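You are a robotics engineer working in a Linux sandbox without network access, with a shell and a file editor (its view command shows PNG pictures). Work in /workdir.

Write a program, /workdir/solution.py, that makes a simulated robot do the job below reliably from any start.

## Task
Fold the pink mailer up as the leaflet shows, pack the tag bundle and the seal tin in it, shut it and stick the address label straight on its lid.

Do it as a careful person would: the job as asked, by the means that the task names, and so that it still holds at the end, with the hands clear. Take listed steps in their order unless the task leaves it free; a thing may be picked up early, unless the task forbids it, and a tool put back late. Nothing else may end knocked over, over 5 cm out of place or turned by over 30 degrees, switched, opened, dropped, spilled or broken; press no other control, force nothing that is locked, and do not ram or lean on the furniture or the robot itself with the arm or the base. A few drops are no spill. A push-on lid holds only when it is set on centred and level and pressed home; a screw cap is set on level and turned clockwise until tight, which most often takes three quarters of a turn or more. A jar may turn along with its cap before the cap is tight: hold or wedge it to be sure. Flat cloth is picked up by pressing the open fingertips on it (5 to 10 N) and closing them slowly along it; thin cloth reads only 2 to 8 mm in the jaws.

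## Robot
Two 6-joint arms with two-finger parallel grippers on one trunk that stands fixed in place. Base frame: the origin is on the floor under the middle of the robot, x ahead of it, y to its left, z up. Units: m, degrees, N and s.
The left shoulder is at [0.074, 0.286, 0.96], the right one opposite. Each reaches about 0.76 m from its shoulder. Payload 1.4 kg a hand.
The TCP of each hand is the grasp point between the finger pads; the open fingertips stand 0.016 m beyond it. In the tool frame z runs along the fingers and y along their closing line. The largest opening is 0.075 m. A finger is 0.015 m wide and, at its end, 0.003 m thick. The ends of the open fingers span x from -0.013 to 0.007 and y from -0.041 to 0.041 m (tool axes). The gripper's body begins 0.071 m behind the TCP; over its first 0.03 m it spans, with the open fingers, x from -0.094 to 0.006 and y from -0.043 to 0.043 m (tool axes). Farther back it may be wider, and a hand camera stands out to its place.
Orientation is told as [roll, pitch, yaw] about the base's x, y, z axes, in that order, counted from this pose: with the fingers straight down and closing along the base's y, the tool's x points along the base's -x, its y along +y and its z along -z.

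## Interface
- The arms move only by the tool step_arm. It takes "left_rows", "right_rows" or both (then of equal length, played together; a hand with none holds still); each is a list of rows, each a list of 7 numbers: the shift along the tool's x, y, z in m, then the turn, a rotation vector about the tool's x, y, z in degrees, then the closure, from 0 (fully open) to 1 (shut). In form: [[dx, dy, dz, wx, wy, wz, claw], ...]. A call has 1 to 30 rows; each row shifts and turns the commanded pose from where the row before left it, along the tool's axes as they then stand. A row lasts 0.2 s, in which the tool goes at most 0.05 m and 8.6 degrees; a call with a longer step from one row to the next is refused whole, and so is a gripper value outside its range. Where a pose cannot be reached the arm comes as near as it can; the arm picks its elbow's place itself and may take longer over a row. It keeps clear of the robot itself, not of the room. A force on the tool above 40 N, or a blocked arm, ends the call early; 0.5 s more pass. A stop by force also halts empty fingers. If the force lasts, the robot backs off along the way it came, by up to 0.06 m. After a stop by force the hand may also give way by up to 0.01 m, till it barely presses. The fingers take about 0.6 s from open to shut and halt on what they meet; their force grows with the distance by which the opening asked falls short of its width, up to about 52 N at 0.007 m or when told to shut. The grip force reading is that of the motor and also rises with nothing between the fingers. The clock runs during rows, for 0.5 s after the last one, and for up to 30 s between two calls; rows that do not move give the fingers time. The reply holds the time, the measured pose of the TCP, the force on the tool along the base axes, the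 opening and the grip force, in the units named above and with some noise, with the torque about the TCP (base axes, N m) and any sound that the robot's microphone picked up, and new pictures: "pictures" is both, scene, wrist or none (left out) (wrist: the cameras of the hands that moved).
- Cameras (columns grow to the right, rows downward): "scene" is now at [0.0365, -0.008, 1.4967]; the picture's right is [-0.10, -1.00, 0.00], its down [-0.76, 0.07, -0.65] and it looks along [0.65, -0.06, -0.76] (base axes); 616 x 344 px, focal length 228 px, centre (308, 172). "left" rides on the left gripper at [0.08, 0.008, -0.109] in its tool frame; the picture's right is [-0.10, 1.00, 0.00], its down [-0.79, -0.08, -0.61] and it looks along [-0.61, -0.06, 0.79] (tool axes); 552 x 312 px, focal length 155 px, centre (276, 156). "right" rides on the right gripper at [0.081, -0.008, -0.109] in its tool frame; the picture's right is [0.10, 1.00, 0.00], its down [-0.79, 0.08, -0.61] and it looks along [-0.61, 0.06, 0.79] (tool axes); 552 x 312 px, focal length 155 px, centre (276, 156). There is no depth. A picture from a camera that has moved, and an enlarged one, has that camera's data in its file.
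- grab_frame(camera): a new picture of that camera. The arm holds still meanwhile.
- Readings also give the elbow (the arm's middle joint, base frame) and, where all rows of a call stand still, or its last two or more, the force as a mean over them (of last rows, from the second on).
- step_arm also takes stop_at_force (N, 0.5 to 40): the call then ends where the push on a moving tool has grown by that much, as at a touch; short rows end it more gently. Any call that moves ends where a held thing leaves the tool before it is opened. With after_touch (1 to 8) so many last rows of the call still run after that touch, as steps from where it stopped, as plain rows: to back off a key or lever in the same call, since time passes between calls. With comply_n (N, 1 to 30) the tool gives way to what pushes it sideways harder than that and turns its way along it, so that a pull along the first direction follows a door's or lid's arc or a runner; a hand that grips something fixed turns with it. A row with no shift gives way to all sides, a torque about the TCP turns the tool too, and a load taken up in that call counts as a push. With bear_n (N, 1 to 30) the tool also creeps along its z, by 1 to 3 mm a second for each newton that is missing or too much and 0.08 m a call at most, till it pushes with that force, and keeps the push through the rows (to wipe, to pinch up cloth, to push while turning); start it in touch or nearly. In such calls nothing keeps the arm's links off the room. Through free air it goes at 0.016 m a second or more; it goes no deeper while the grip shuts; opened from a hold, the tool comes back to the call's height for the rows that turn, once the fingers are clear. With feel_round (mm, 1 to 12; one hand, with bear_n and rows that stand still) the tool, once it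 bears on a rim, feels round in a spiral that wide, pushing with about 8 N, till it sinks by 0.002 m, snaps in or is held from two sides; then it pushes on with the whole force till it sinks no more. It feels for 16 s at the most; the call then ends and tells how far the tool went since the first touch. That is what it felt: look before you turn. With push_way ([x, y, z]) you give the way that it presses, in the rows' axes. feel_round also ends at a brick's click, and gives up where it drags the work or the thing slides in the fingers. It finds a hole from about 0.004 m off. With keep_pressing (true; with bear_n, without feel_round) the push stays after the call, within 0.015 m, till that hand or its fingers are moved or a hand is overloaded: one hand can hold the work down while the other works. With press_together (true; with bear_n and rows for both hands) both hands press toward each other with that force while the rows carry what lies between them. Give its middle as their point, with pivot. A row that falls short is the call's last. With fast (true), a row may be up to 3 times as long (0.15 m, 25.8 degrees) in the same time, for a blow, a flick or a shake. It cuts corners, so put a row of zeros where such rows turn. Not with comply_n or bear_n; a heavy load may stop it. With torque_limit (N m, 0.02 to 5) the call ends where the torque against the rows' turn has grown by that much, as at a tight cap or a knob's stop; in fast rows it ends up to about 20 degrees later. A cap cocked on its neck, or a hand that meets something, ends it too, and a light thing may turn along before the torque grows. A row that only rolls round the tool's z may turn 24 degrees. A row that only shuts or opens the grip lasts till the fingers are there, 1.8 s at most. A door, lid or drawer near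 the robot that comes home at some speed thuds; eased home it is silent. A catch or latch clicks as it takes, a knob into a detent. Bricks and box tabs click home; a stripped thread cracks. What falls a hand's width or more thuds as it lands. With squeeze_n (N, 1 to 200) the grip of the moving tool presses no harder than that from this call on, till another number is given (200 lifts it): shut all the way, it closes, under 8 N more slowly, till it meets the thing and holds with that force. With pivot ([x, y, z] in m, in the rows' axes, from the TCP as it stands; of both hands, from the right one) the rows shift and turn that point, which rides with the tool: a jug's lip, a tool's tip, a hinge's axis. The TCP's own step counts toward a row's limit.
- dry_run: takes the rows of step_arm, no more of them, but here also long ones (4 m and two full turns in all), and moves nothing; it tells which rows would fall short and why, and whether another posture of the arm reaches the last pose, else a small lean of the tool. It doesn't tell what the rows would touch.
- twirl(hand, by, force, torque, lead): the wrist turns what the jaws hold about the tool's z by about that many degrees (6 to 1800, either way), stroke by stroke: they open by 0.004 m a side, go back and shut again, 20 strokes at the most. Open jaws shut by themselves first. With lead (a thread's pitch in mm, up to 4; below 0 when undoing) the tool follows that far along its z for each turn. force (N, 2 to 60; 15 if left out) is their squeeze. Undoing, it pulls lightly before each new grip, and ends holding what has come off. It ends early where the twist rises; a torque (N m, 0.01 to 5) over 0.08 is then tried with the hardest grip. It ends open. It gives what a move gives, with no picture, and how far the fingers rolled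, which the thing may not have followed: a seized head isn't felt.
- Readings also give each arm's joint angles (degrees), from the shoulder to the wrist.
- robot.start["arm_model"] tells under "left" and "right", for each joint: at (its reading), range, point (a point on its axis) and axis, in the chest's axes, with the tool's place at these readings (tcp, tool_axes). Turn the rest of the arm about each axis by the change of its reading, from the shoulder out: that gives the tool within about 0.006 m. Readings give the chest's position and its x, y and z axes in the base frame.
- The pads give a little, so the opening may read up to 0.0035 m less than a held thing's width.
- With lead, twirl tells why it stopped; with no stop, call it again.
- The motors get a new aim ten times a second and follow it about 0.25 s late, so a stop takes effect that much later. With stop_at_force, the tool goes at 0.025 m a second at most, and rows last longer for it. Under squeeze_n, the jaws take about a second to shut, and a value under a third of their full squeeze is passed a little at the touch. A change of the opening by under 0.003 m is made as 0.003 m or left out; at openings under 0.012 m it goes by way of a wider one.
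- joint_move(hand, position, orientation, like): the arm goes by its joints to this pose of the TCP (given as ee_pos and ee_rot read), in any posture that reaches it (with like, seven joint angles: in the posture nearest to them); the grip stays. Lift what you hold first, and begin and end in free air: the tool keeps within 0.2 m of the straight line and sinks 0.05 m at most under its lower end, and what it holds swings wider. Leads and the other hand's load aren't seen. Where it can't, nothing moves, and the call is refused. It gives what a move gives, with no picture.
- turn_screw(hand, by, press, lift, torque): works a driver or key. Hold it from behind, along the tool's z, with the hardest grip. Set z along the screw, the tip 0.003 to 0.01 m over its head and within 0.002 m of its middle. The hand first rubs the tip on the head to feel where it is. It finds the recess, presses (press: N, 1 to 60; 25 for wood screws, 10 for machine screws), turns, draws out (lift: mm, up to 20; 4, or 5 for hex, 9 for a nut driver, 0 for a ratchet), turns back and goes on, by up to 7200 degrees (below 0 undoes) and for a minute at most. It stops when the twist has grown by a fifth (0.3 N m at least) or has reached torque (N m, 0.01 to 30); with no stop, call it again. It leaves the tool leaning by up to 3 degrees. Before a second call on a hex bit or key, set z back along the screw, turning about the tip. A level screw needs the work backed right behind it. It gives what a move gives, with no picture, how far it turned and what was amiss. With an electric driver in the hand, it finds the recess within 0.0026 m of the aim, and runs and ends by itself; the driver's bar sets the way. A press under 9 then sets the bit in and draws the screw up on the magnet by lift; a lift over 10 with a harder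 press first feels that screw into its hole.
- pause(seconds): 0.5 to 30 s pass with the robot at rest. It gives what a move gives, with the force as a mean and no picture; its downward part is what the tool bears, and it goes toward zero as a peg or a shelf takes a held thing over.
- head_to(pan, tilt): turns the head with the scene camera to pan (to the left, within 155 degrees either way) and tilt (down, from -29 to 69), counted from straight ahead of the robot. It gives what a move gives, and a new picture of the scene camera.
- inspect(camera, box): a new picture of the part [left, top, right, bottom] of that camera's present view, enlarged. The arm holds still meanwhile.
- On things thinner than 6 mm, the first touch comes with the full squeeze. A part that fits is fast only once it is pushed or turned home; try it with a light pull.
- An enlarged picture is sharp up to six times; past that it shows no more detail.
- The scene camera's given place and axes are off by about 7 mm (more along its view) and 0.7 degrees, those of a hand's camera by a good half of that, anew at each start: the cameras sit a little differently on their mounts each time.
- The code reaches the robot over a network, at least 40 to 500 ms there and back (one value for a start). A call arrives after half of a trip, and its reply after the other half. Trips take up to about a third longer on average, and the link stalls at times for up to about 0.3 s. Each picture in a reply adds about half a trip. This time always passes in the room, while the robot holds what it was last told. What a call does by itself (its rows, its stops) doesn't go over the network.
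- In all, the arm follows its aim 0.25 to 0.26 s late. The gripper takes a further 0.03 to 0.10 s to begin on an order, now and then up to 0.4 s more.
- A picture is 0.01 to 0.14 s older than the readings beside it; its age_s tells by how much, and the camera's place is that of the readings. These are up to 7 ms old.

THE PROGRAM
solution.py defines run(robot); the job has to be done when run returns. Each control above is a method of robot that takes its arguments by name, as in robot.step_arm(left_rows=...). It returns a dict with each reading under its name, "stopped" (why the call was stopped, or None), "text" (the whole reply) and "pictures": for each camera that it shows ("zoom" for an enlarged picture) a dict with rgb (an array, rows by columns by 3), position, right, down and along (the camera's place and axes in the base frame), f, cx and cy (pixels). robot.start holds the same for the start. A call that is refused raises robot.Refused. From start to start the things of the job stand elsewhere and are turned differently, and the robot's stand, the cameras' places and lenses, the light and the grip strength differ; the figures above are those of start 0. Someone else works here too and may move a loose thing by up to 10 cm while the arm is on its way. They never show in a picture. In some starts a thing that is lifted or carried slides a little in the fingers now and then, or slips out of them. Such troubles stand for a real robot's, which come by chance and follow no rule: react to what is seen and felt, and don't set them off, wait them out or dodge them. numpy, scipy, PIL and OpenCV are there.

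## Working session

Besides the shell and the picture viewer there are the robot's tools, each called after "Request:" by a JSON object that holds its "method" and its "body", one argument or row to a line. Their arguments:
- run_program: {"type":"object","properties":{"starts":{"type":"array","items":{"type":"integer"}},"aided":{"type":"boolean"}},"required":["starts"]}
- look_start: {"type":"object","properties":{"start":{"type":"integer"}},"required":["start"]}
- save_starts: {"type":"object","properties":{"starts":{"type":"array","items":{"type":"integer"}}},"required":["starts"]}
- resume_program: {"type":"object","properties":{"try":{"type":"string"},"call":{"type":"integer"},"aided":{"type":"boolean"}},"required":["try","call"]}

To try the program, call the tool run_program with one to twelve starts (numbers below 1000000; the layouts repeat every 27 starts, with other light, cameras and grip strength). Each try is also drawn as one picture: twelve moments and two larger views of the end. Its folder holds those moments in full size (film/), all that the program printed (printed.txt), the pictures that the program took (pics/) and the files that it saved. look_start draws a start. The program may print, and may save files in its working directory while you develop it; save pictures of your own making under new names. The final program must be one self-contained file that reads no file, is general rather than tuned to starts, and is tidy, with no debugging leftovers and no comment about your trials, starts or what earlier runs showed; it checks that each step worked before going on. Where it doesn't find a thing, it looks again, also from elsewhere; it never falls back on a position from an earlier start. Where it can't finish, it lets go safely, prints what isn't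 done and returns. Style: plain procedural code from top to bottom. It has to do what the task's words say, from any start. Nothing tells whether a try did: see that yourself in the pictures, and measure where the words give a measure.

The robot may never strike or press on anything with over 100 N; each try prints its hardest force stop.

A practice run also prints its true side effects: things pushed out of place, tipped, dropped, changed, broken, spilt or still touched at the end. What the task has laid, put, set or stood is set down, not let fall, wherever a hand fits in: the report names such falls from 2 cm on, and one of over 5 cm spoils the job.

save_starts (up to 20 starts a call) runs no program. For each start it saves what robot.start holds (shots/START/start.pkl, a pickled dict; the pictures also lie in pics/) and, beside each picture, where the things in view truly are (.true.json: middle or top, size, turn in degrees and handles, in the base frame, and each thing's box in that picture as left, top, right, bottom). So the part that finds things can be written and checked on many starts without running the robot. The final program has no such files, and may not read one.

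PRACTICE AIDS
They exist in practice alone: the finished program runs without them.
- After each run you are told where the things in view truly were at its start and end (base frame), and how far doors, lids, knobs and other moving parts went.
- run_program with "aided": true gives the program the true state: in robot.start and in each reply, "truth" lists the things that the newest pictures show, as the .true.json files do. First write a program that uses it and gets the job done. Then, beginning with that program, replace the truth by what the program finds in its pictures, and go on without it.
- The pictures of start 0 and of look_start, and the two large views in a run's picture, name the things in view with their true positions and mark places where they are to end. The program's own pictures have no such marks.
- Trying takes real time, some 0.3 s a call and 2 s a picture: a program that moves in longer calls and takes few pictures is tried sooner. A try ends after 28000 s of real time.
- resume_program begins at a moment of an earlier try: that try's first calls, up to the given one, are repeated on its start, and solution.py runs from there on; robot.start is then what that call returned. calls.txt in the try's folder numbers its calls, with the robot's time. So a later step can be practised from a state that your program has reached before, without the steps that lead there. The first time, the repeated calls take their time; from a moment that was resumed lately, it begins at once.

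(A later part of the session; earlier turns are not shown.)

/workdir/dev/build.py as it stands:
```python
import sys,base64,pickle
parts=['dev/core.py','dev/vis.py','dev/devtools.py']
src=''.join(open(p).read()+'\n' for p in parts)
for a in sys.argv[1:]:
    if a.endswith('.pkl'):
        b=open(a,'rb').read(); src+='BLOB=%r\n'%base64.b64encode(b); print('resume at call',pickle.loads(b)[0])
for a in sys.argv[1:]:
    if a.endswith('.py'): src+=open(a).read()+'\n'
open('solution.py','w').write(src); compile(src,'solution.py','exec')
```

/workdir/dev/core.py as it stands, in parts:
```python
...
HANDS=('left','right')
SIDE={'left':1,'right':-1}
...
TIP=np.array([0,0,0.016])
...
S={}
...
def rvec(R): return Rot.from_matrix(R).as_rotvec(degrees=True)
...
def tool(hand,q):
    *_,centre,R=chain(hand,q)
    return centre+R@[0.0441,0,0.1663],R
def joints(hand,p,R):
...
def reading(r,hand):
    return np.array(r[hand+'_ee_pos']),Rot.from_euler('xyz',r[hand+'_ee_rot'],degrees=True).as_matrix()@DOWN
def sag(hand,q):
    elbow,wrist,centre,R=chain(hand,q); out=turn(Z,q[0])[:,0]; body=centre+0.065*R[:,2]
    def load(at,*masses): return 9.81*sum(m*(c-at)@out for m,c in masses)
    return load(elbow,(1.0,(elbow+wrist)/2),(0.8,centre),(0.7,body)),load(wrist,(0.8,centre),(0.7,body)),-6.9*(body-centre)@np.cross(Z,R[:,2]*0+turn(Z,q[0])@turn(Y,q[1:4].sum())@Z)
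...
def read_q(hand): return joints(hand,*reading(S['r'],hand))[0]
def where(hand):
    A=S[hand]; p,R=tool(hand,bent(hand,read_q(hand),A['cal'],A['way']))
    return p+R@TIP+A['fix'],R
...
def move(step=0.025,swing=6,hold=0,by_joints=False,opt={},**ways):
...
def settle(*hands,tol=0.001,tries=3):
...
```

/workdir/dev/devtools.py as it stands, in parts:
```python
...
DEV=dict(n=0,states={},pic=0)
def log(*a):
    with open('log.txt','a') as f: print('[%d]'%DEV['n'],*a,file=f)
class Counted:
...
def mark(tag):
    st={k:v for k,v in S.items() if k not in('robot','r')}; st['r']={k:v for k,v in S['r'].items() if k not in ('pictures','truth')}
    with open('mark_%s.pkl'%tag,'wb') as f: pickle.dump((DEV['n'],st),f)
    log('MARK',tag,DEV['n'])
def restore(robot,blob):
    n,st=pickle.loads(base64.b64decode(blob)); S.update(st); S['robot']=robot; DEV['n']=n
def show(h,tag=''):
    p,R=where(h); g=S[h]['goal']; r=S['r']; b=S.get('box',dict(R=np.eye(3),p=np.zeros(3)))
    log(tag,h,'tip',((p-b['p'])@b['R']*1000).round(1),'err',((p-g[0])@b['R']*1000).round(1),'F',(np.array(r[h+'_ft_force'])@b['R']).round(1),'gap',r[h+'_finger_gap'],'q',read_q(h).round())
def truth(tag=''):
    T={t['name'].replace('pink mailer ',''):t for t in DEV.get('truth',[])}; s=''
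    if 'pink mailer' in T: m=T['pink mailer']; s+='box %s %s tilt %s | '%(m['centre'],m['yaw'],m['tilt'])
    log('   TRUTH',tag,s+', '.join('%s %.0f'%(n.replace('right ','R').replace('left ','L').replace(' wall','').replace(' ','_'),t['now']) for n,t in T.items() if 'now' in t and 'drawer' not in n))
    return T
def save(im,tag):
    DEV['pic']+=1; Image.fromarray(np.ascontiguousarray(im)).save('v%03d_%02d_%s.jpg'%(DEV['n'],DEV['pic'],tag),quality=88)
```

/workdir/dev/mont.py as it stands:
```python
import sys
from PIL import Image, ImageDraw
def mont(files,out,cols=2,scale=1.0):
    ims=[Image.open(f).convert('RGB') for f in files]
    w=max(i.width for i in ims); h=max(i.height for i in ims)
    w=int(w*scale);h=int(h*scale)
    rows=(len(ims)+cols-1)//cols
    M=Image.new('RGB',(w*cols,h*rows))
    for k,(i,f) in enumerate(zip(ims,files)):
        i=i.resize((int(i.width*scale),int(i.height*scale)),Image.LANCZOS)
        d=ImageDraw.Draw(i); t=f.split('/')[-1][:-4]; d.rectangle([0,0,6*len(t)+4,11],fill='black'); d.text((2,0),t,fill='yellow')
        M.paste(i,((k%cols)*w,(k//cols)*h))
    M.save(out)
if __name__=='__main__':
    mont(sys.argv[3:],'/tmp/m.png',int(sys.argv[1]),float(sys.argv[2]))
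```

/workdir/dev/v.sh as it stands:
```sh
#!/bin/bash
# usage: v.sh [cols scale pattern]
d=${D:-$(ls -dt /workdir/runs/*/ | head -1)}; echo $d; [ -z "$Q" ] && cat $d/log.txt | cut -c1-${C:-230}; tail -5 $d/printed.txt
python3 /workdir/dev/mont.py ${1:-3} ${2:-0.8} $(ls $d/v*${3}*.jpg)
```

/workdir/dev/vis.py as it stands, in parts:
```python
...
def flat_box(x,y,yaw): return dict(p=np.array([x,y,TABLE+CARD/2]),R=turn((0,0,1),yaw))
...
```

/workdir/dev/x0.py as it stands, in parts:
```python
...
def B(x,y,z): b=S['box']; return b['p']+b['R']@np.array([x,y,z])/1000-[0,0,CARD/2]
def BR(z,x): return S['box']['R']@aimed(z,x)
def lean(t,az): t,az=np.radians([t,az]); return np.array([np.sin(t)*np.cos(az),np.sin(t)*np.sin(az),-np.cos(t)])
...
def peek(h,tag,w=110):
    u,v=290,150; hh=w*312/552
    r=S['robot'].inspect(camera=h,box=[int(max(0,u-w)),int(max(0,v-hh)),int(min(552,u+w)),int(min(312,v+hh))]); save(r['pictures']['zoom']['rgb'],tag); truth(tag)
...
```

Request:
{"method": "resume_program", "body": {
  "try": "runs/008_start0",
  "call": 14,
  "aided": true
}}

```text
start 0: the program ran to its end; ended at 127 s after 55 calls; force stops 0; side effects: swap box is still touched; picture: runs/009_start0/film.png
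truly, at the start (base frame, m): pink mailer middle [0.428, 0.124, 0.751], turned -103.0 degrees; tag bundle middle [0.436, -0.348, 0.768], turned -18.0 degrees; pink mailer inside top [0.432, 0.123, 0.752], turned -103.0 degrees; seal tin middle [0.412, -0.421, 0.767], turned -18.0 degrees; address label middle [0.464, -0.262, 0.834], turned -18.0 degrees; pink mailer right front ear middle [0.322, 0.038, 0.751], turned to -0.0 degrees (shut 90.0, open 0.0); pink mailer front wall middle [0.345, 0.143, 0.751], turned to 0.0 degrees (shut 90.0, open 0.0); pink mailer right outer wall middle [0.401, 0.012, 0.751], turned to -0.0 degrees (shut 90.0, open 0.0); pink mailer right wall top middle [0.394, -0.019, 0.751], turned to 0.0 degrees (shut 90.0, open 0.0); pink mailer right inner wall middle [0.387, -0.049, 0.751], turned to 0.0 degrees (shut 90.0, open 0.0); pink mailer right back ear middle [0.484, -0.001, 0.751], turned to 0.0 degrees (shut 90.0, open 0.0); pink mailer left front ear middle [0.371, 0.248, 0.751], turned to -0.0 degrees (shut 90.0, open 0.0); pink mailer back wall middle [0.511, 0.104, 0.751], turned to -0.0 degrees (shut 90.0, open 0.0); pink mailer left outer wall middle [0.454, 0.236, 0.751], turned to -0.0 degrees (shut 90.0, open 0.0); pink mailer left wall top middle [0.461, 0.266, 0.751], turned to 0.0 degrees (shut 90.0, open 0.0); label feeder middle [0.476, -0.223, 0.796], turned -18.0 degrees
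truly, at the end (base frame, m): pink mailer middle [0.432, 0.126, 0.751], turned -103.0 degrees; tag bundle middle [0.436, -0.348, 0.768], turned -18.0 degrees; pink mailer inside top [0.436, 0.125, 0.752], turned -103.0 degrees; seal tin middle [0.412, -0.421, 0.767], turned -18.0 degrees; address label middle [0.464, -0.262, 0.834], turned -18.0 degrees; pink mailer left inner wall middle [0.472, 0.298, 0.76], turned to -0.4 degrees (shut 90.0, open 0.0); pink mailer left wall top middle [0.465, 0.268, 0.757], turned to -0.7 degrees (shut 90.0, open 0.0); pink mailer right outer wall middle [0.405, 0.014, 0.751], turned to 0.0 degrees (shut 90.0, open 0.0); pink mailer left outer wall middle [0.458, 0.237, 0.754], turned to 5.9 degrees (shut 90.0, open 0.0); pink mailer front wall middle [0.349, 0.145, 0.751], turned to 0.0 degrees (shut 90.0, open 0.0); pink mailer back wall middle [0.515, 0.106, 0.751], turned to 0.0 degrees (shut 90.0, open 0.0); pink mailer right front ear middle [0.326, 0.04, 0.751], turned to 0.0 degrees (shut 90.0, open 0.0); pink mailer right wall top middle [0.398, -0.017, 0.751], turned to -0.0 degrees (shut 90.0, open 0.0); pink mailer right back ear middle [0.488, 0.001, 0.751], turned to 0.0 degrees (shut 90.0, open 0.0); pink mailer left front ear middle [0.375, 0.25, 0.751], turned to 0.0 degrees (shut 90.0, open 0.0); pink mailer left back ear middle [0.538, 0.212, 0.751], turned to 0.0 degrees (shut 90.0, open 0.0)
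truly, parts that move: pink mailer right front ear turns from 90 (shut) to 0 (open) degrees: -0 at the start, -0 to -0 on the way, 0 at the end; pink mailer front wall turns from 90 (shut) to 0 (open) degrees: 0 at the start, 0 to 0 on the way, 0 at the end; pink mailer right outer wall turns from 90 (shut) to 0 (open) degrees: -0 at the start, -0 to -0 on the way, 0 at the end; pink mailer right wall top turns from 90 (shut) to 0 (open) degrees: 0 at the start, 0 to 0 on the way, -0 at the end; pink mailer right inner wall turns from 90 (shut) to 0 (open) degrees: 0 at the start, 0 to 0 on the way, -0 at the end; pink mailer right back ear turns from 90 (shut) to 0 (open) degrees: 0 at the start, 0 to 0 on the way, 0 at the end; pink mailer left front ear turns from 90 (shut) to 0 (open) degrees: -0 at the start, -0 to -0 on the way, 0 at the end; pink mailer back wall turns from 90 (shut) to 0 (open) degrees: -0 at the start, -0 to -0 on the way, 0 at the end
```

```bash
cd /workdir; C=150 dev/v.sh
```

```text
/workdir/runs/009_start0/
[19] in10 down left tip [-184.1    1.4    4.5] err [-5.   1.4  5.7] F [ 0.1 -1.   4.2] gap 0.0747 q [  3.  53. -14.  53.  -9.  13.]
[20] in10 in left tip [-173.8    2.5    3.1] err [-19.7   2.5   4.3] F [-4.5  4.7  1.6] gap 0.0747 q [  0.  52. -12.  51.  -7.  11.]
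[22] 5 left tip [-168.6    1.6   11.6] err [-14.7   1.6  -4.6] F [-2.3 -0.  -2.3] gap 0.0747 q [  0.  51. -13.  52.  -7.  11.]
[23] 12 left tip [-166.7    1.7   26.4] err [-14.6   1.7  -4.2] F [-3.1  0.8 -1.9] gap 0.0747 q [ -0.  50. -13.  54.  -8.  10.]
[24]    TRUTH in10_12 box [0.431, 0.125, 0.751] -103.0 tilt 0 | Linner 6, Lwall_top 6, Louter 6, Router 0, front 0, back 0, Lfront_ear 0, Lback_ear 0,
[25] 30 left tip [-154.2    1.1   61.9] err [-7.9  1.1 -3.6] F [-3.5  4.7 -2.6] gap 0.0747 q [ -1.  47. -16.  61.  -8.   9.]
[26]    TRUTH in10_30 box [0.431, 0.125, 0.751] -103.0 tilt 0 | Linner 8, Lwall_top 9, Louter 21, Router 0, front 0, back 0, Rfront_ear 0, Rwall_top -
[28]    TRUTH in10_free box [0.431, 0.125, 0.751] -103.0 tilt 0 | Router 0, front 0, back 0, Rfront_ear 0, Rwall_top -0, Rback_ear 0, Linner -0, Lwall
[33] in22 down left tip [-180.4   -0.7   12.7] err [ 0.8 -0.7  6.4] F [-1.  -0.7  4.3] gap 0.0747 q [  7.  58. -23.  63. -21.  19.]
[34] in22 in left tip [-173.     0.8   11.6] err [-16.7   0.8   5.3] F [-6.6  7.8  3.3] gap 0.0751 q [  5.  56. -19.  59. -18.  16.]
[36] 5 left tip [-169.3    0.9   15.5] err [-13.2   0.9  -8.2] F [-3.9  1.8 -1.5] gap 0.0751 q [  5.  56. -19.  60. -19.  16.]
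[37] 12 left tip [-167.6    0.4   30.3] err [-13.4   0.4  -7.8] F [-3.2 -0.7 -2.5] gap 0.0751 q [  4.  54. -20.  62. -19.  16.]
[38]    TRUTH in22_12 box [0.431, 0.125, 0.751] -103.0 tilt 0 | Linner 3, Lwall_top 3, Louter 9, Router 0, front 0, back -0, Rfront_ear 0, Lfront_ear 
[39] 30 left tip [-153.6    1.4   65.6] err [-5.1  1.4 -7.4] F [-0.9 -1.1 -2.7] gap 0.0747 q [  3.  51. -22.  67. -20.  15.]
[40]    TRUTH in22_30 box [0.431, 0.125, 0.751] -103.0 tilt 0 | Linner 9, Lwall_top 10, Louter 21, Router 0, front 0, back 0, Rfront_ear 0, Rwall_top 
[42]    TRUTH in22_free box [0.431, 0.125, 0.751] -103.0 tilt 0 | Router 0, front 0, back 0, Rfront_ear 0, Rwall_top -0, Rback_ear 0, Linner -0, Lwall
[43]   !! unreachable left [0.4701 0.3065 0.8615] (array([ 11.6702,  62.9914, -49.6805,  92.9807, -31.4144,  29.2804]), np.float64(0.894476982822148))
[45] in35 down left tip [-186.9   -0.4   21.1] err [-1.7 -0.4  7.3] F [-0.9  0.1  4.5] gap 0.0747 q [ 11.  67. -37.  77. -32.  27.]
[46] in35 in left tip [-174.9    2.9   20.4] err [-14.6   2.9   6.7] F [-6.2  5.1  3.2] gap 0.0751 q [ 10.  63. -31.  70. -31.  24.]
[48] 5 left tip [-168.     3.1   25.9] err [-7.8  3.1 -5.3] F [-2.8  1.  -1.7] gap 0.0751 q [  9.  63. -31.  72. -31.  24.]
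[49] 12 left tip [-164.9    1.8   38.1] err [-6.6  1.8 -7.5] F [-3.4  2.4 -2.4] gap 0.0751 q [  9.  61. -31.  73. -31.  24.]
[50]    TRUTH in35_12 box [0.431, 0.125, 0.751] -103.0 tilt 0 | Linner 3, Lwall_top 3, Louter 12, Router 0, front 0, back 0, Rfront_ear 0, Rwall_top -
[51] 30 left tip [-153.8   -0.4   71. ] err [-1.3 -0.4 -9.5] F [-1.7 -0.8 -3.2] gap 0.0751 q [  8.  59. -33.  78. -32.  23.]
[52]    TRUTH in35_30 box [0.431, 0.125, 0.751] -103.0 tilt 0 | Linner 6, Lwall_top 7, Router 0, Louter 24, front 0, back 0, Rfront_ear 0, Rwall_top -
[52]   !! unreachable left [0.4695 0.3036 0.8815] (array([ 11.3484,  62.6941, -53.6702,  97.0787, -31.5041,  28.9181]), np.float64(0.923417911645526))
[54]    TRUTH in35_free box [0.431, 0.126, 0.751] -103.0 tilt 0 | Router 0, front 0, back 0, Rfront_ear 0, Rwall_top -0, Rback_ear 0, Linner 0, Lwall_
[59] edge down left tip [-226.4    1.2   -2.1] err [-4.4  1.2  5.7] F [-2.   1.9  4.1] gap 0.0 q [ 11.  48.  -4.  45.  -0. -68.]
[60] edge in left tip [-219.7    3.3   -1.3] err [-22.7   3.3   6.4] F [-6.1  4.6  3.5] gap 0.0 q [  9.  46.  -1.  42.   3. -71.]
[62] 5 left tip [-214.2    3.6    5.7] err [-17.3   3.6  -4. ] F [-3.6  0.9 -2.7] gap 0.0 q [  9.  46.  -2.  44.   2. -71.]
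[63] 12 left tip [-211.6    3.4   21.1] err [-16.6   3.4  -3. ] F [-4.2 -0.5 -1.8] gap 0.0 q [  8.  44.  -2.  46.   2. -72.]
[64]    TRUTH edge_12 box [0.432, 0.126, 0.751] -103.0 tilt 0 | Linner 3, Lwall_top 4, Router 0, front 0, back 0, Louter 12, Rfront_ear 0, Rwall_top -
[65] 30 left tip [-197.     3.1   53.5] err [-7.8  3.1 -5.5] F [-1.3 -0.8 -3.4] gap 0.0 q [  7.  40.  -4.  52.   1. -72.]
[66]    TRUTH edge_30 box [0.432, 0.126, 0.751] -103.0 tilt 0 | Linner 7, Lwall_top 8, Router 0, front 0, back 0, Louter 25, Rfront_ear 0, Rwall_top -
[68]    TRUTH edge_free box [0.432, 0.126, 0.751] -103.0 tilt 0 | Router 0, front 0, back 0, Rfront_ear 0, Rwall_top -0, Rback_ear 0, Linner 0, Lwall_
```

View /tmp/m.png

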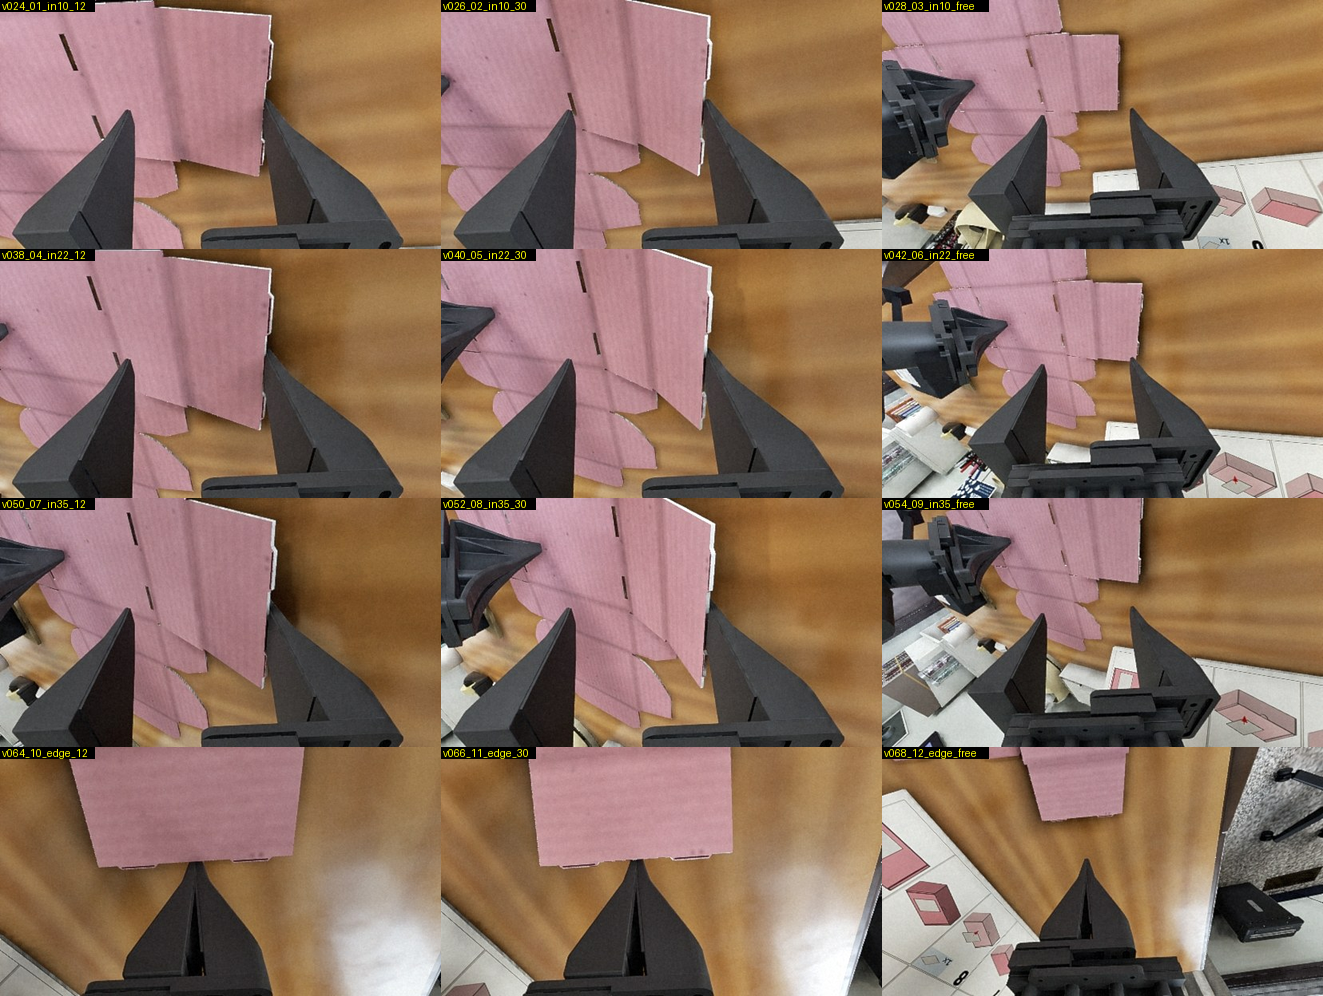

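```bash
cd /workdir; grep free runs/009_start0/log.txt | sed 's/.*Linner/Linner/' ; python3 - <<'E'
s=open('dev/devtools.py').read()
i=s.index('def truth('); j=s.index('def save(')
s=s[:i]+'''TN={'front':'front wall','back':'back wall','lid':'lid','tuck':'tuck flap'}
for k,w in (('L','left'),('R','right')): TN.update({'fear'+k:w+' front ear','bear'+k:w+' back ear','outer'+k:w+' outer wall','top'+k:w+' wall top','inner'+k:w+' inner wall','wing'+k:w+' lid wing'})
def truth(tag=''):
    T={t['name'].replace('pink mailer ',''):t for t in DEV.get('truth',[])}; s=''
    if 'pink mailer' in T: m=T['pink mailer']; s+='%s %d t%s | '%(' '.join('%d'%round(1000*v) for v in m['centre']),m['yaw'],m['tilt'])
    log('   T',tag,s+' '.join('%s %.0f'%(k,T[n]['now']) for k,n in TN.items() if n in T and abs(T[n]['now'])>0.5))
    return T
'''+s[j:]
open('dev/devtools.py','w').write(s)
E
cat > dev/e5.py <<'E'
def run(robot):
    robot=Counted(robot); restore(robot,BLOB)
    move(right=[(B(32,-2,20),None,1),(B(60,0,20),None,1),(B(60,0,-16),None,1)],step=0.008); S['box']=flat_box(0.430,0.125,-103)
    h='left'; R=BR(-Z,X); c=np.array([0.006,0,0]); claw=1
    R=BR(-Z,-Y); c=np.zeros(3)
    R=BR(lean(15,0),-Y); c=np.array([0,0.0375,0])*-np.sign(R[:,1]@S['box']['R'][:,0]); claw=0
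    P=lambda x,z:(B(x,0,z)-R@c,R,claw)
    move(left=[(B(-218,0,40),None,claw),P(-218,30),P(-218,10)]); settle(h,tries=2)
    move(left=P(-216,-7),step=0.006,hold=1); move(left=P(-191,-7),step=0.004,hold=1)
    arc=lambda a,r:(-85.8-r*np.cos(np.radians(a)),r*np.sin(np.radians(a)))
    move(left=[P(-191,0),P(-191,12),P(*arc(15,108)),P(*arc(30,112))],step=0.004)
    move(left=[P(-215,60),P(-225,60)],step=0.01); peek(h,'free30',200)
    R=BR(-Z,-Y); c=np.array([0,0.003,0])*np.sign(R[:,1]@S['box']['R'][:,0]); claw=1
    move(left=[P(-235,110),P(-235,5)]); mark('b')
    R=BR(lean(25,0),-Y)
    for a in (45,60,75,90,105,120):
        W=[P(*arc(b,100)) for b in range(5 if a==45 else a-45,a+1,10 if a<0 else 5)]
        move(left=W,step=0.012,hold=2); show(h,a); peek(h,'at%d'%a,200)
        move(left=W[::-1],step=0.012,hold=2); peek(h,'free%d'%a,200)
    robot.pause(seconds=20); peek(h,'later',200); mark('c')
E
python3 dev/build.py dev/x0.py dev/e5.py runs/008_start0/mark_a.pkl
```

```text
Linner -0, Lwall_top -1, Rinner -0, Louter 4
Linner -0, Lwall_top -1, Rinner -0, Louter 4
Linner 0, Lwall_top -0, Rinner -0, Louter 6
Linner 0, Lwall_top -0, Rinner -0, Louter 7
resume at call 14
```

Request:
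{"method": "resume_program", "body": {
  "try": "runs/008_start0",
  "call": 14,
  "aided": true
}}

```text
start 0: the program ran to its end; ended at 106 s after 35 calls; force stops 0; side effects: swap box is still touched; picture: runs/010_start0/film.png
truly, at the start (base frame, m): pink mailer middle [0.428, 0.124, 0.751], turned -103.0 degrees; tag bundle middle [0.436, -0.348, 0.768], turned -18.0 degrees; pink mailer inside top [0.432, 0.123, 0.752], turned -103.0 degrees; seal tin middle [0.412, -0.421, 0.767], turned -18.0 degrees; address label middle [0.464, -0.262, 0.834], turned -18.0 degrees; pink mailer right front ear middle [0.322, 0.038, 0.751], turned to -0.0 degrees (shut 90.0, open 0.0); pink mailer front wall middle [0.345, 0.143, 0.751], turned to 0.0 degrees (shut 90.0, open 0.0); pink mailer right outer wall middle [0.401, 0.012, 0.751], turned to -0.0 degrees (shut 90.0, open 0.0); pink mailer right wall top middle [0.394, -0.019, 0.751], turned to 0.0 degrees (shut 90.0, open 0.0); pink mailer right inner wall middle [0.387, -0.049, 0.751], turned to 0.0 degrees (shut 90.0, open 0.0); pink mailer right back ear middle [0.484, -0.001, 0.751], turned to 0.0 degrees (shut 90.0, open 0.0); pink mailer left front ear middle [0.371, 0.248, 0.751], turned to -0.0 degrees (shut 90.0, open 0.0); pink mailer back wall middle [0.511, 0.104, 0.751], turned to -0.0 degrees (shut 90.0, open 0.0); pink mailer left outer wall middle [0.454, 0.236, 0.751], turned to -0.0 degrees (shut 90.0, open 0.0); pink mailer left wall top middle [0.461, 0.266, 0.751], turned to 0.0 degrees (shut 90.0, open 0.0); label feeder middle [0.476, -0.223, 0.796], turned -18.0 degrees
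truly, at the end (base frame, m): pink mailer middle [0.434, 0.129, 0.751], turned -103.0 degrees; pink mailer inside top [0.437, 0.128, 0.752], turned -103.0 degrees; seal tin middle [0.412, -0.421, 0.767], turned -18.0 degrees; pink mailer right outer wall middle [0.407, 0.017, 0.751], turned to 0.0 degrees (shut 90.0, open 0.0); pink mailer right wall top middle [0.4, -0.013, 0.751], turned to -0.0 degrees (shut 90.0, open 0.0); pink mailer right front ear middle [0.328, 0.043, 0.751], turned to 0.0 degrees (shut 90.0, open 0.0); pink mailer right back ear middle [0.49, 0.005, 0.751], turned to 0.0 degrees (shut 90.0, open 0.0); pink mailer left outer wall middle [0.46, 0.241, 0.752], turned to 1.1 degrees (shut 90.0, open 0.0); pink mailer front wall middle [0.351, 0.149, 0.751], turned to 0.0 degrees (shut 90.0, open 0.0); pink mailer back wall middle [0.516, 0.11, 0.751], turned to 0.0 degrees (shut 90.0, open 0.0); pink mailer left wall top middle [0.467, 0.272, 0.752], turned to -0.3 degrees (shut 90.0, open 0.0); pink mailer right inner wall middle [0.393, -0.043, 0.751], turned to -0.0 degrees (shut 90.0, open 0.0); pink mailer left inner wall middle [0.474, 0.302, 0.753], turned to 0.0 degrees (shut 90.0, open 0.0); pink mailer left front ear middle [0.377, 0.254, 0.751], turned to 0.0 degrees (shut 90.0, open 0.0); pink mailer left back ear middle [0.539, 0.216, 0.751], turned to 0.0 degrees (shut 90.0, open 0.0); pink mailer right lid wing middle [0.577, -0.006, 0.751], turned to 0.0 degrees (shut 90.0, open 0.0)
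truly, parts that move: pink mailer right front ear turns from 90 (shut) to 0 (open) degrees: -0 at the start, -0 to -0 on the way, 0 at the end; pink mailer front wall turns from 90 (shut) to 0 (open) degrees: 0 at the start, 0 to 0 on the way, 0 at the end; pink mailer right outer wall turns from 90 (shut) to 0 (open) degrees: -0 at the start, -0 to -0 on the way, 0 at the end; pink mailer right wall top turns from 90 (shut) to 0 (open) degrees: 0 at the start, 0 to 0 on the way, -0 at the end; pink mailer right inner wall turns from 90 (shut) to 0 (open) degrees: 0 at the start, 0 to 0 on the way, -0 at the end; pink mailer right back ear turns from 90 (shut) to 0 (open) degrees: 0 at the start, 0 to 0 on the way, 0 at the end; pink mailer left front ear turns from 90 (shut) to 0 (open) degrees: -0 at the start, -0 to -0 on the way, 0 at the end; pink mailer back wall turns from 90 (shut) to 0 (open) degrees: -0 at the start, -0 to -0 on the way, 0 at the end
```

```bash
cd /workdir; C=150 dev/v.sh 4 0.65
```

```text
/workdir/runs/010_start0/
[22]    T free30 433 128 751 -103 t0 | outerL 1
[23] MARK b 23
[24] 45 left tip [-160.1   -2.6   62.9] err [-0.8 -2.6 -5.8] F [-4.1  5.8 -1.8] gap 0.0 q [  6.  54. -26.  71. -24.  18.]
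[25]    T at45 433 129 751 -103 t0 | outerL 1
[27]    T free45 433 129 751 -103 t0 | outerL 1
[28] 60 left tip [-140.1   -2.9   79.5] err [-1.6 -2.9 -5.1] F [-2.3  5.4 -1.2] gap 0.0 q [  3.  51. -24.  71. -24.  16.]
[29]    T at60 433 129 751 -103 t0 | outerL 1
[31]    T free60 433 129 751 -103 t0 | outerL 1
[32] 75 left tip [-116.7   -2.4   89.8] err [-2.3 -2.4 -4.7] F [-2.9  6.6  0.2] gap 0.0 q [  0.  49. -22.  71. -24.  12.]
[33]    T at75 433 129 751 -103 t0 | outerL 1
[35]    T free75 433 129 751 -103 t0 | outerL 1
[36] 90 left tip [-91.2  -3.   93.7] err [-2.7 -3.  -4.3] F [-1.2  7.  -0.6] gap 0.0 q [ -3.  47. -20.  69. -24.   9.]
[37]    T at90 433 129 751 -103 t0 | outerL 1
[39]    T free90 433 129 751 -103 t0 | outerL 1
[40] 105 left tip [-66.1  -2.6  89.9] err [-3.4 -2.6 -4.7] F [-1.8  5.3 -1.8] gap 0.0 q [ -6.  45. -17.  65. -25.   5.]
[41]    T at105 433 129 751 -103 t0 | outerL 1
[43]    T free105 433 129 751 -103 t0 | outerL 1
[44] 120 left tip [-41.4  -2.2  78.2] err [-2.8 -2.2 -6.3] F [-1.2  5.9 -0.4] gap 0.0 q [ -9.  45. -13.  61. -25.   2.]
[45]    T at120 433 129 751 -103 t0 | outerL 1
[47]    T free120 433 129 751 -103 t0 | outerL 1
[49]    T later 434 129 751 -103 t0 | outerL 1
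[49] MARK c 49
```

View /tmp/m.png

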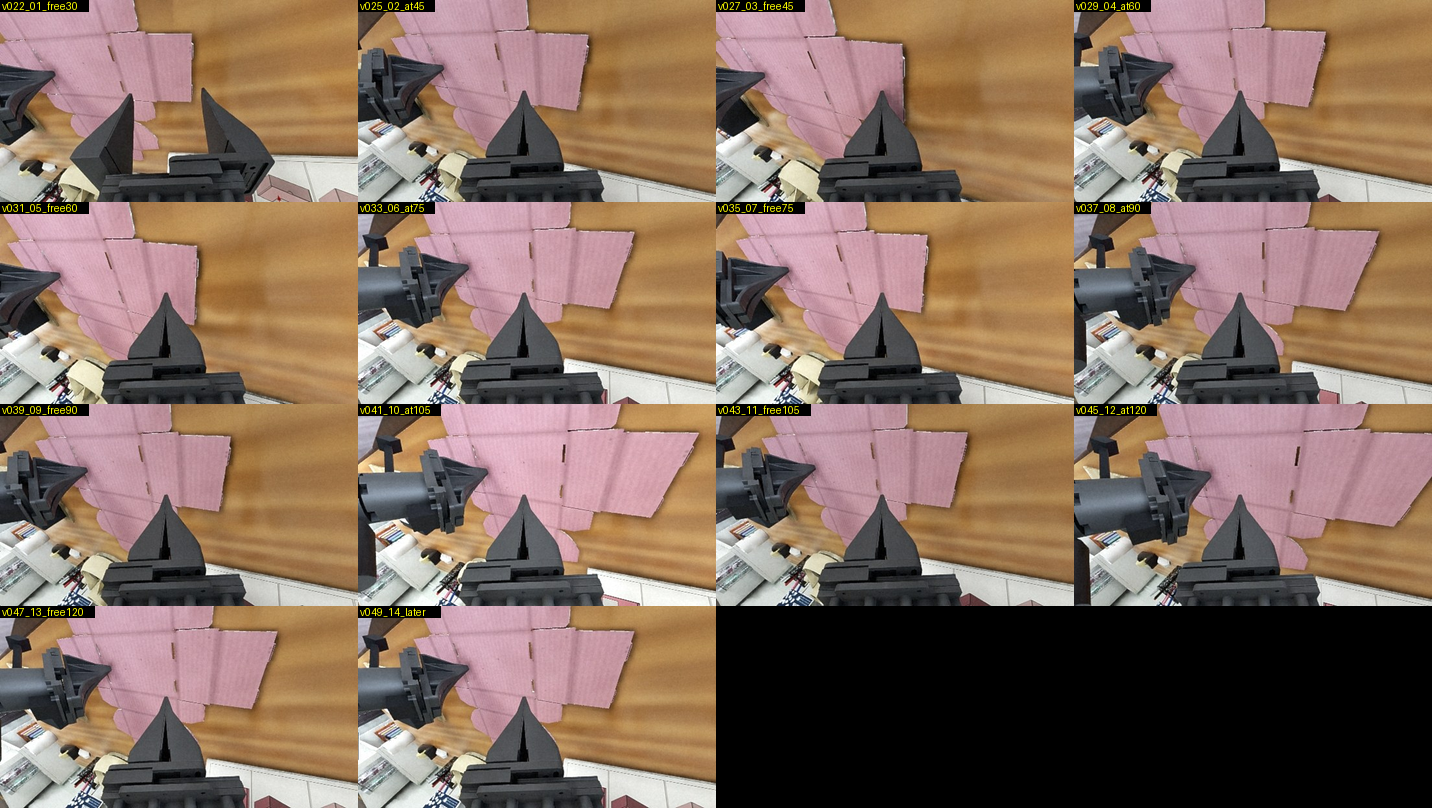

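```bash
cd /workdir; cat >> dev/core.py <<'E'
def jacobian(hand,q):
    p,R=tool(hand,q); J=[]
    for k in range(6):
        p1,R1=tool(hand,q+0.01*np.eye(6)[k]); J.append(np.r_[p1+R1@TIP-p-R@TIP,np.radians(rvec(R1@R.T))]/np.radians(0.01))
    return np.array(J).T
E
cat > /tmp/t.py <<'E'
exec(open('dev/core.py').read()); exec(open('dev/vis.py').read()); exec(open('dev/devtools.py').read())
for st in (0,25,11):
  C=pickle.load(open(f'/tmp/cal{st}.pkl','rb'))
  for h in HANDS:
    D=[];T=[];Q=[];W=[];SG=[]
    for o in C['out']:
        if o['h']!=h: continue
        p,R=reading(o['r'],h); q=joints(h,p,R)[0]; qc=joints(h,o['cmd'][0],o['cmd'][1])[0]
        F=np.array(o['r'][h+'_ft_force']); M=np.array(o['r'][h+'_torque'])-np.cross(R@TIP,F)
        s=SIDE[h]; qq=np.array(o['r'][h+'_joint angles'])-o['qp']
        D.append(np.radians(q-qc)); T.append(jacobian(h,q).T@np.r_[F,M]); Q.append(q); W.append(np.sign([-s*qq[0],qq[1],qq[3],qq[4],s*qq[5],-s*qq[6]])); SG.append(sag(h,q))
    D=np.array(D);T=np.array(T)
    print(st,h,[ '%.0f (%.2f) %.2f'%(np.polyfit(D[:,j],T[:,j],1)[0],np.corrcoef(D[:,j],T[:,j])[0,1],np.polyfit(D[:,j],T[:,j],1)[1]) for j in range(6)])
E
python3 /tmp/t.py
```

```text
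0 left ['43 (0.50) -0.13', '-21 (-0.55) 0.02', '108 (0.83) 0.30', '-65 (-0.64) 0.34', '4 (0.19) 0.00', '7 (0.48) 0.01']
0 right ['59 (0.53) -0.15', '-9 (-0.24) 0.51', '56 (0.48) 0.72', '-31 (-0.23) 0.57', '-9 (-0.43) -0.03', '6 (0.21) -0.10']
25 left ['26 (0.27) -0.01', '-30 (-0.76) -0.01', '111 (0.86) -0.34', '-78 (-0.65) -0.12', '8 (0.35) -0.00', '7 (0.41) 0.05']
25 right ['62 (0.50) -0.02', '-21 (-0.42) 0.66', '80 (0.70) 0.86', '-70 (-0.58) 0.60', '-8 (-0.27) 0.04', '1 (0.02) -0.07']
11 left ['23 (0.23) -0.09', '-17 (-0.46) 0.04', '98 (0.72) -0.19', '-56 (-0.50) 0.36', '10 (0.45) -0.00', '6 (0.36) 0.06']
11 right ['68 (0.60) 0.19', '-12 (-0.25) 0.32', '88 (0.59) 0.58', '-29 (-0.21) 0.46', '-6 (-0.26) 0.04', '6 (0.24) -0.05']
```

```bash
cd /workdir; cat >> dev/x0.py <<'E'
def retruth(h='left'):
    m=[t for t in DEV['truth'] if t['name']=='pink mailer'][0]; S['box'].update(flat_box(*m['centre'][:2],m['yaw']))
E
cat > dev/e5.py <<'E'
def run(robot):
    robot=Counted(robot); restore(robot,BLOB); D=[]
    for d in ([0,0,-10],[0,0,-20],[0,0,-30],[10,0,-30],[-10,0,-30],[0,10,-30],[0,-10,-30],[0,0,-30],[0,0,-15],[0,0,-8]):
        r=move(left=(B(-216,0,0)+np.array(d)/1000,None,1),step=0.004,hold=4); q=read_q('left'); F=np.array(r['left_ft_force']); M=np.array(r['left_torque'])-np.cross(where('left')[1]@TIP,F)
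        log(d,F,'dq',(q-joints('left',*S['left']['cmd'])[0]).round(2),'tau',(jacobian('left',q).T@np.r_[F,M]).round(2),((where('left')[0]-B(-216,0,0))*1000).round(1))
    move(right=[(B(32,-2,20),None,1),(B(60,0,20),None,1),(B(60,0,2),None,1),(B(65,-3,-14),None,1)],step=0.008); peek('left','x',200); retruth()
    h='left'
    R=BR(lean(22,0),-Y); c=np.array([0,0.0375,0])*-np.sign(R[:,1]@S['box']['R'][:,0]); claw=0
    P=lambda x,z:(B(x,0,z)-R@c,R,claw)
    move(left=[(B(-218,0,40),None,claw),P(-222,30),P(-222,10)]); settle(h,tries=2)
    move(left=P(-220,-7),step=0.006,hold=1); peek(h,'down',100); move(left=P(-191,-7),step=0.004,hold=1); peek(h,'in',100)
    arc=lambda a,r:(-85.8-r*np.cos(np.radians(a)),r*np.sin(np.radians(a)))
    move(left=[P(-191,0),P(-191,12),P(*arc(15,106))],step=0.003);  peek(h,'15',100); move(left=[P(*arc(30,108)),P(*arc(40,108))],step=0.004); peek(h,'40',200)
    move(left=[P(-215,60),P(-225,60)],step=0.01); peek(h,'free40',200)
    R=BR(-Z,-Y); c=np.array([0,0.003,0])*np.sign(R[:,1]@S['box']['R'][:,0]); claw=1
    move(left=[P(-235,110),P(-235,5)]); mark('b')
    R=BR(lean(25,0),-Y)
    for a in (45,60,75,90,105,120):
        W=[P(*arc(b,100)) for b in range(5 if a==45 else a-45,a+1,10 if a<0 else 5)]
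        move(left=W,step=0.012,hold=2); peek(h,'at%d'%a,200)
        move(left=W[::-1],step=0.012,hold=2); peek(h,'free%d'%a,200)
    robot.pause(seconds=20); peek(h,'later',200); mark('c')
E
python3 dev/build.py dev/x0.py dev/e5.py runs/008_start0/mark_a.pkl
```

```text
resume at call 14
```

Request:
{"method": "resume_program", "body": {
  "try": "runs/008_start0",
  "call": 14,
  "aided": true
}}

```text
start 0: the program ran to its end; ended at 134 s after 52 calls; force stops 0; side effects: swap box is still touched; swap box left inner is still touched; picture: runs/011_start0/film.png
truly, at the start (base frame, m): pink mailer middle [0.428, 0.124, 0.751], turned -103.0 degrees; tag bundle middle [0.436, -0.348, 0.768], turned -18.0 degrees; pink mailer inside top [0.432, 0.123, 0.752], turned -103.0 degrees; seal tin middle [0.412, -0.421, 0.767], turned -18.0 degrees; address label middle [0.464, -0.262, 0.834], turned -18.0 degrees; pink mailer right front ear middle [0.322, 0.038, 0.751], turned to -0.0 degrees (shut 90.0, open 0.0); pink mailer front wall middle [0.345, 0.143, 0.751], turned to 0.0 degrees (shut 90.0, open 0.0); pink mailer right outer wall middle [0.401, 0.012, 0.751], turned to -0.0 degrees (shut 90.0, open 0.0); pink mailer right wall top middle [0.394, -0.019, 0.751], turned to 0.0 degrees (shut 90.0, open 0.0); pink mailer right inner wall middle [0.387, -0.049, 0.751], turned to 0.0 degrees (shut 90.0, open 0.0); pink mailer right back ear middle [0.484, -0.001, 0.751], turned to 0.0 degrees (shut 90.0, open 0.0); pink mailer left front ear middle [0.371, 0.248, 0.751], turned to -0.0 degrees (shut 90.0, open 0.0); pink mailer back wall middle [0.511, 0.104, 0.751], turned to -0.0 degrees (shut 90.0, open 0.0); pink mailer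 left outer wall middle [0.454, 0.236, 0.751], turned to -0.0 degrees (shut 90.0, open 0.0); pink mailer left wall top middle [0.461, 0.266, 0.751], turned to 0.0 degrees (shut 90.0, open 0.0); label feeder middle [0.476, -0.223, 0.796], turned -18.0 degrees
truly, at the end (base frame, m): pink mailer middle [0.432, 0.127, 0.751], turned -104.0 degrees; pink mailer inside top [0.436, 0.126, 0.752], turned -104.0 degrees; pink mailer left inner wall middle [0.458, 0.235, 0.837], turned to 10.9 degrees (shut 90.0, open 0.0); pink mailer right outer wall middle [0.405, 0.016, 0.751], turned to 0.0 degrees (shut 90.0, open 0.0); pink mailer left wall top middle [0.458, 0.235, 0.806], turned to 14.4 degrees (shut 90.0, open 0.0); pink mailer right wall top middle [0.397, -0.015, 0.751], turned to -0.0 degrees (shut 90.0, open 0.0); pink mailer left outer wall middle [0.455, 0.223, 0.777], turned to 65.2 degrees (shut 90.0, open 0.0); pink mailer right front ear middle [0.325, 0.042, 0.751], turned to 0.0 degrees (shut 90.0, open 0.0); pink mailer right back ear middle [0.488, 0.003, 0.751], turned to 0.0 degrees (shut 90.0, open 0.0); pink mailer right inner wall middle [0.39, -0.045, 0.751], turned to -0.0 degrees (shut 90.0, open 0.0); pink mailer front wall middle [0.35, 0.147, 0.751], turned to 0.0 degrees (shut 90.0, open 0.0); pink mailer back wall middle [0.515, 0.107, 0.751], turned to -0.0 degrees (shut 90.0, open 0.0); pink mailer left front ear middle [0.376, 0.252, 0.751], turned to 0.0 degrees (shut 90.0, open 0.0); pink mailer left back ear middle [0.538, 0.213, 0.751], turned to 0.0 degrees (shut 90.0, open 0.0); pink mailer right lid wing middle [0.574, -0.009, 0.751], turned to 0.0 degrees (shut 90.0, open 0.0); pink mailer lid middle [0.596, 0.088, 0.751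], turned to -0.0 degrees (shut 90.0, open 0.0)
truly, parts that move: pink mailer right front ear turns from 90 (shut) to 0 (open) degrees: -0 at the start, -0 to -0 on the way, 0 at the end; pink mailer front wall turns from 90 (shut) to 0 (open) degrees: 0 at the start, 0 to 0 on the way, 0 at the end; pink mailer right outer wall turns from 90 (shut) to 0 (open) degrees: -0 at the start, -0 to -0 on the way, 0 at the end; pink mailer right wall top turns from 90 (shut) to 0 (open) degrees: 0 at the start, 0 to 0 on the way, -0 at the end; pink mailer right inner wall turns from 90 (shut) to 0 (open) degrees: 0 at the start, 0 to 0 on the way, -0 at the end; pink mailer right back ear turns from 90 (shut) to 0 (open) degrees: 0 at the start, 0 to 0 on the way, 0 at the end; pink mailer left front ear turns from 90 (shut) to 0 (open) degrees: -0 at the start, -0 to -0 on the way, 0 at the end; pink mailer back wall turns from 90 (shut) to 0 (open) degrees: -0 at the start, -0 to -0 on the way, -0 at the end
```

```bash
cd /workdir; C=170 dev/v.sh 5 0.55
```

```text
/workdir/runs/011_start0/
[15] [0, 0, -10] [2.4 0.3 5.3] dq [-0.19 -1.55 -0.57  1.26 -0.23 -0.11] tau [ 0.02 -2.48 -1.73 -0.27  0.07  0.05] [ 1.5  0.3 -1.6]
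[16] [0, 0, -20] [-3.9  0.   9.1] dq [-0.17 -2.56 -0.99  2.77 -0.21 -0.1 ] tau [ 0.16 -2.89 -0.35  1.28  0.09 -0.05] [ 1.4  0.5 -2.2]
[17] [0, 0, -30] [-1.9 -0.5 12.6] dq [-0.18 -3.63 -1.31  4.14 -0.21 -0.1 ] tau [-0.12 -4.62 -1.63  1.   -0.01 -0.05] [ 1.7  0.5 -2.8]
[18] [10, 0, -30] [-7.7 -1.2 10.9] dq [-0.04 -3.11 -0.95  6.04 -0.22  0.06] tau [-0.25 -3.02  0.51  2.23 -0.06 -0.1 ] [ 1.8  0.6 -2.2]
[19] [-10, 0, -30] [ 4.6 -0.5 10.2] dq [-0.09 -2.13 -2.53  3.52 -0.28 -0.23] tau [-0.29 -4.77 -3.39 -0.58 -0.06 -0.06] [ 1.3  0.5 -2. ]
[20] [0, 10, -30] [-7.2 -4.  11. ] dq [-1.01 -3.31 -1.1   4.38 -0.92 -1.15] tau [-1.37 -3.08  0.42  2.11 -0.42 -0.27] [ 1.5  1.5 -2.5]
[21] [0, -10, -30] [ 3.2  1.4 11.2] dq [ 0.86 -2.67 -2.04  4.57  1.51  0.62] tau [ 0.45 -5.04 -3.15 -0.25  0.29  0.14] [ 1.6  0.3 -2.1]
[22] [0, 0, -30] [-1.  -2.4 11.3] dq [-0.64 -2.93 -1.58  4.38  0.81 -0.38] tau [-0.93 -4.43 -1.83  0.61 -0.21 -0.14] [ 1.7  0.2 -2.6]
[23] [0, 0, -15] [ 3.1 -0.9  4. ] dq [-0.49 -0.49 -0.75  2.18  0.47 -0.33] tau [-0.39 -2.18 -1.8  -0.56 -0.03 -0.1 ] [ 2.   0.3 -1.2]
[24] [0, 0, -8] [ 2.7 -0.5  1. ] dq [-0.49  0.24 -0.48  1.19  0.47 -0.33] tau [-0.24 -0.87 -1.07 -0.55 -0.03 -0.06] [ 1.9  0.3 -0.8]
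[26]    T x 431 127 751 -103 t0 | 
[31]    T down 431 127 751 -103 t0 | topL 1 innerL 1
[33]    T in 431 127 751 -103 t0 | topL 1 innerL 1
[35]    T 15 431 127 751 -103 t0 | outerL 4 topL 6 innerL 6
[37]    T 40 431 127 751 -103 t0 | outerL 21 topL 14 innerL 14
[39]    T free40 431 127 751 -103 t0 | outerL 4 topL -1
[40] MARK b 40
[42]    T at45 431 127 751 -103 t0 | outerL 15 topL 31 innerL 25
[44]    T free45 431 127 751 -103 t0 | topL 13 innerL 11
[46]    T at60 431 127 751 -104 t0 | outerL 38 topL 26 innerL 19
[48]    T free60 431 127 751 -104 t0 | outerL 8 topL 18 innerL 14
[50]    T at75 431 127 751 -104 t0 | outerL 58 topL 23 innerL 17
[52]    T free75 432 127 751 -104 t0 | outerL 28 topL 14 innerL 10
[54]    T at90 432 127 751 -104 t0 | outerL 76 topL 20 innerL 14
[56]    T free90 432 127 751 -104 t0 | outerL 39 topL 14 innerL 10
[58]    T at105 432 127 751 -104 t0 | outerL 94 topL 18 innerL 13
[60]    T free105 432 127 751 -104 t0 | outerL 50 topL 14 innerL 10
[62]    T at120 432 127 751 -104 t0 | outerL 109 topL 17 innerL 13
[64]    T free120 432 127 751 -104 t0 | outerL 66 topL 14 innerL 11
[66]    T later 432 127 751 -104 t0 | outerL 65 topL 14 innerL 11
[66] MARK c 66
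```

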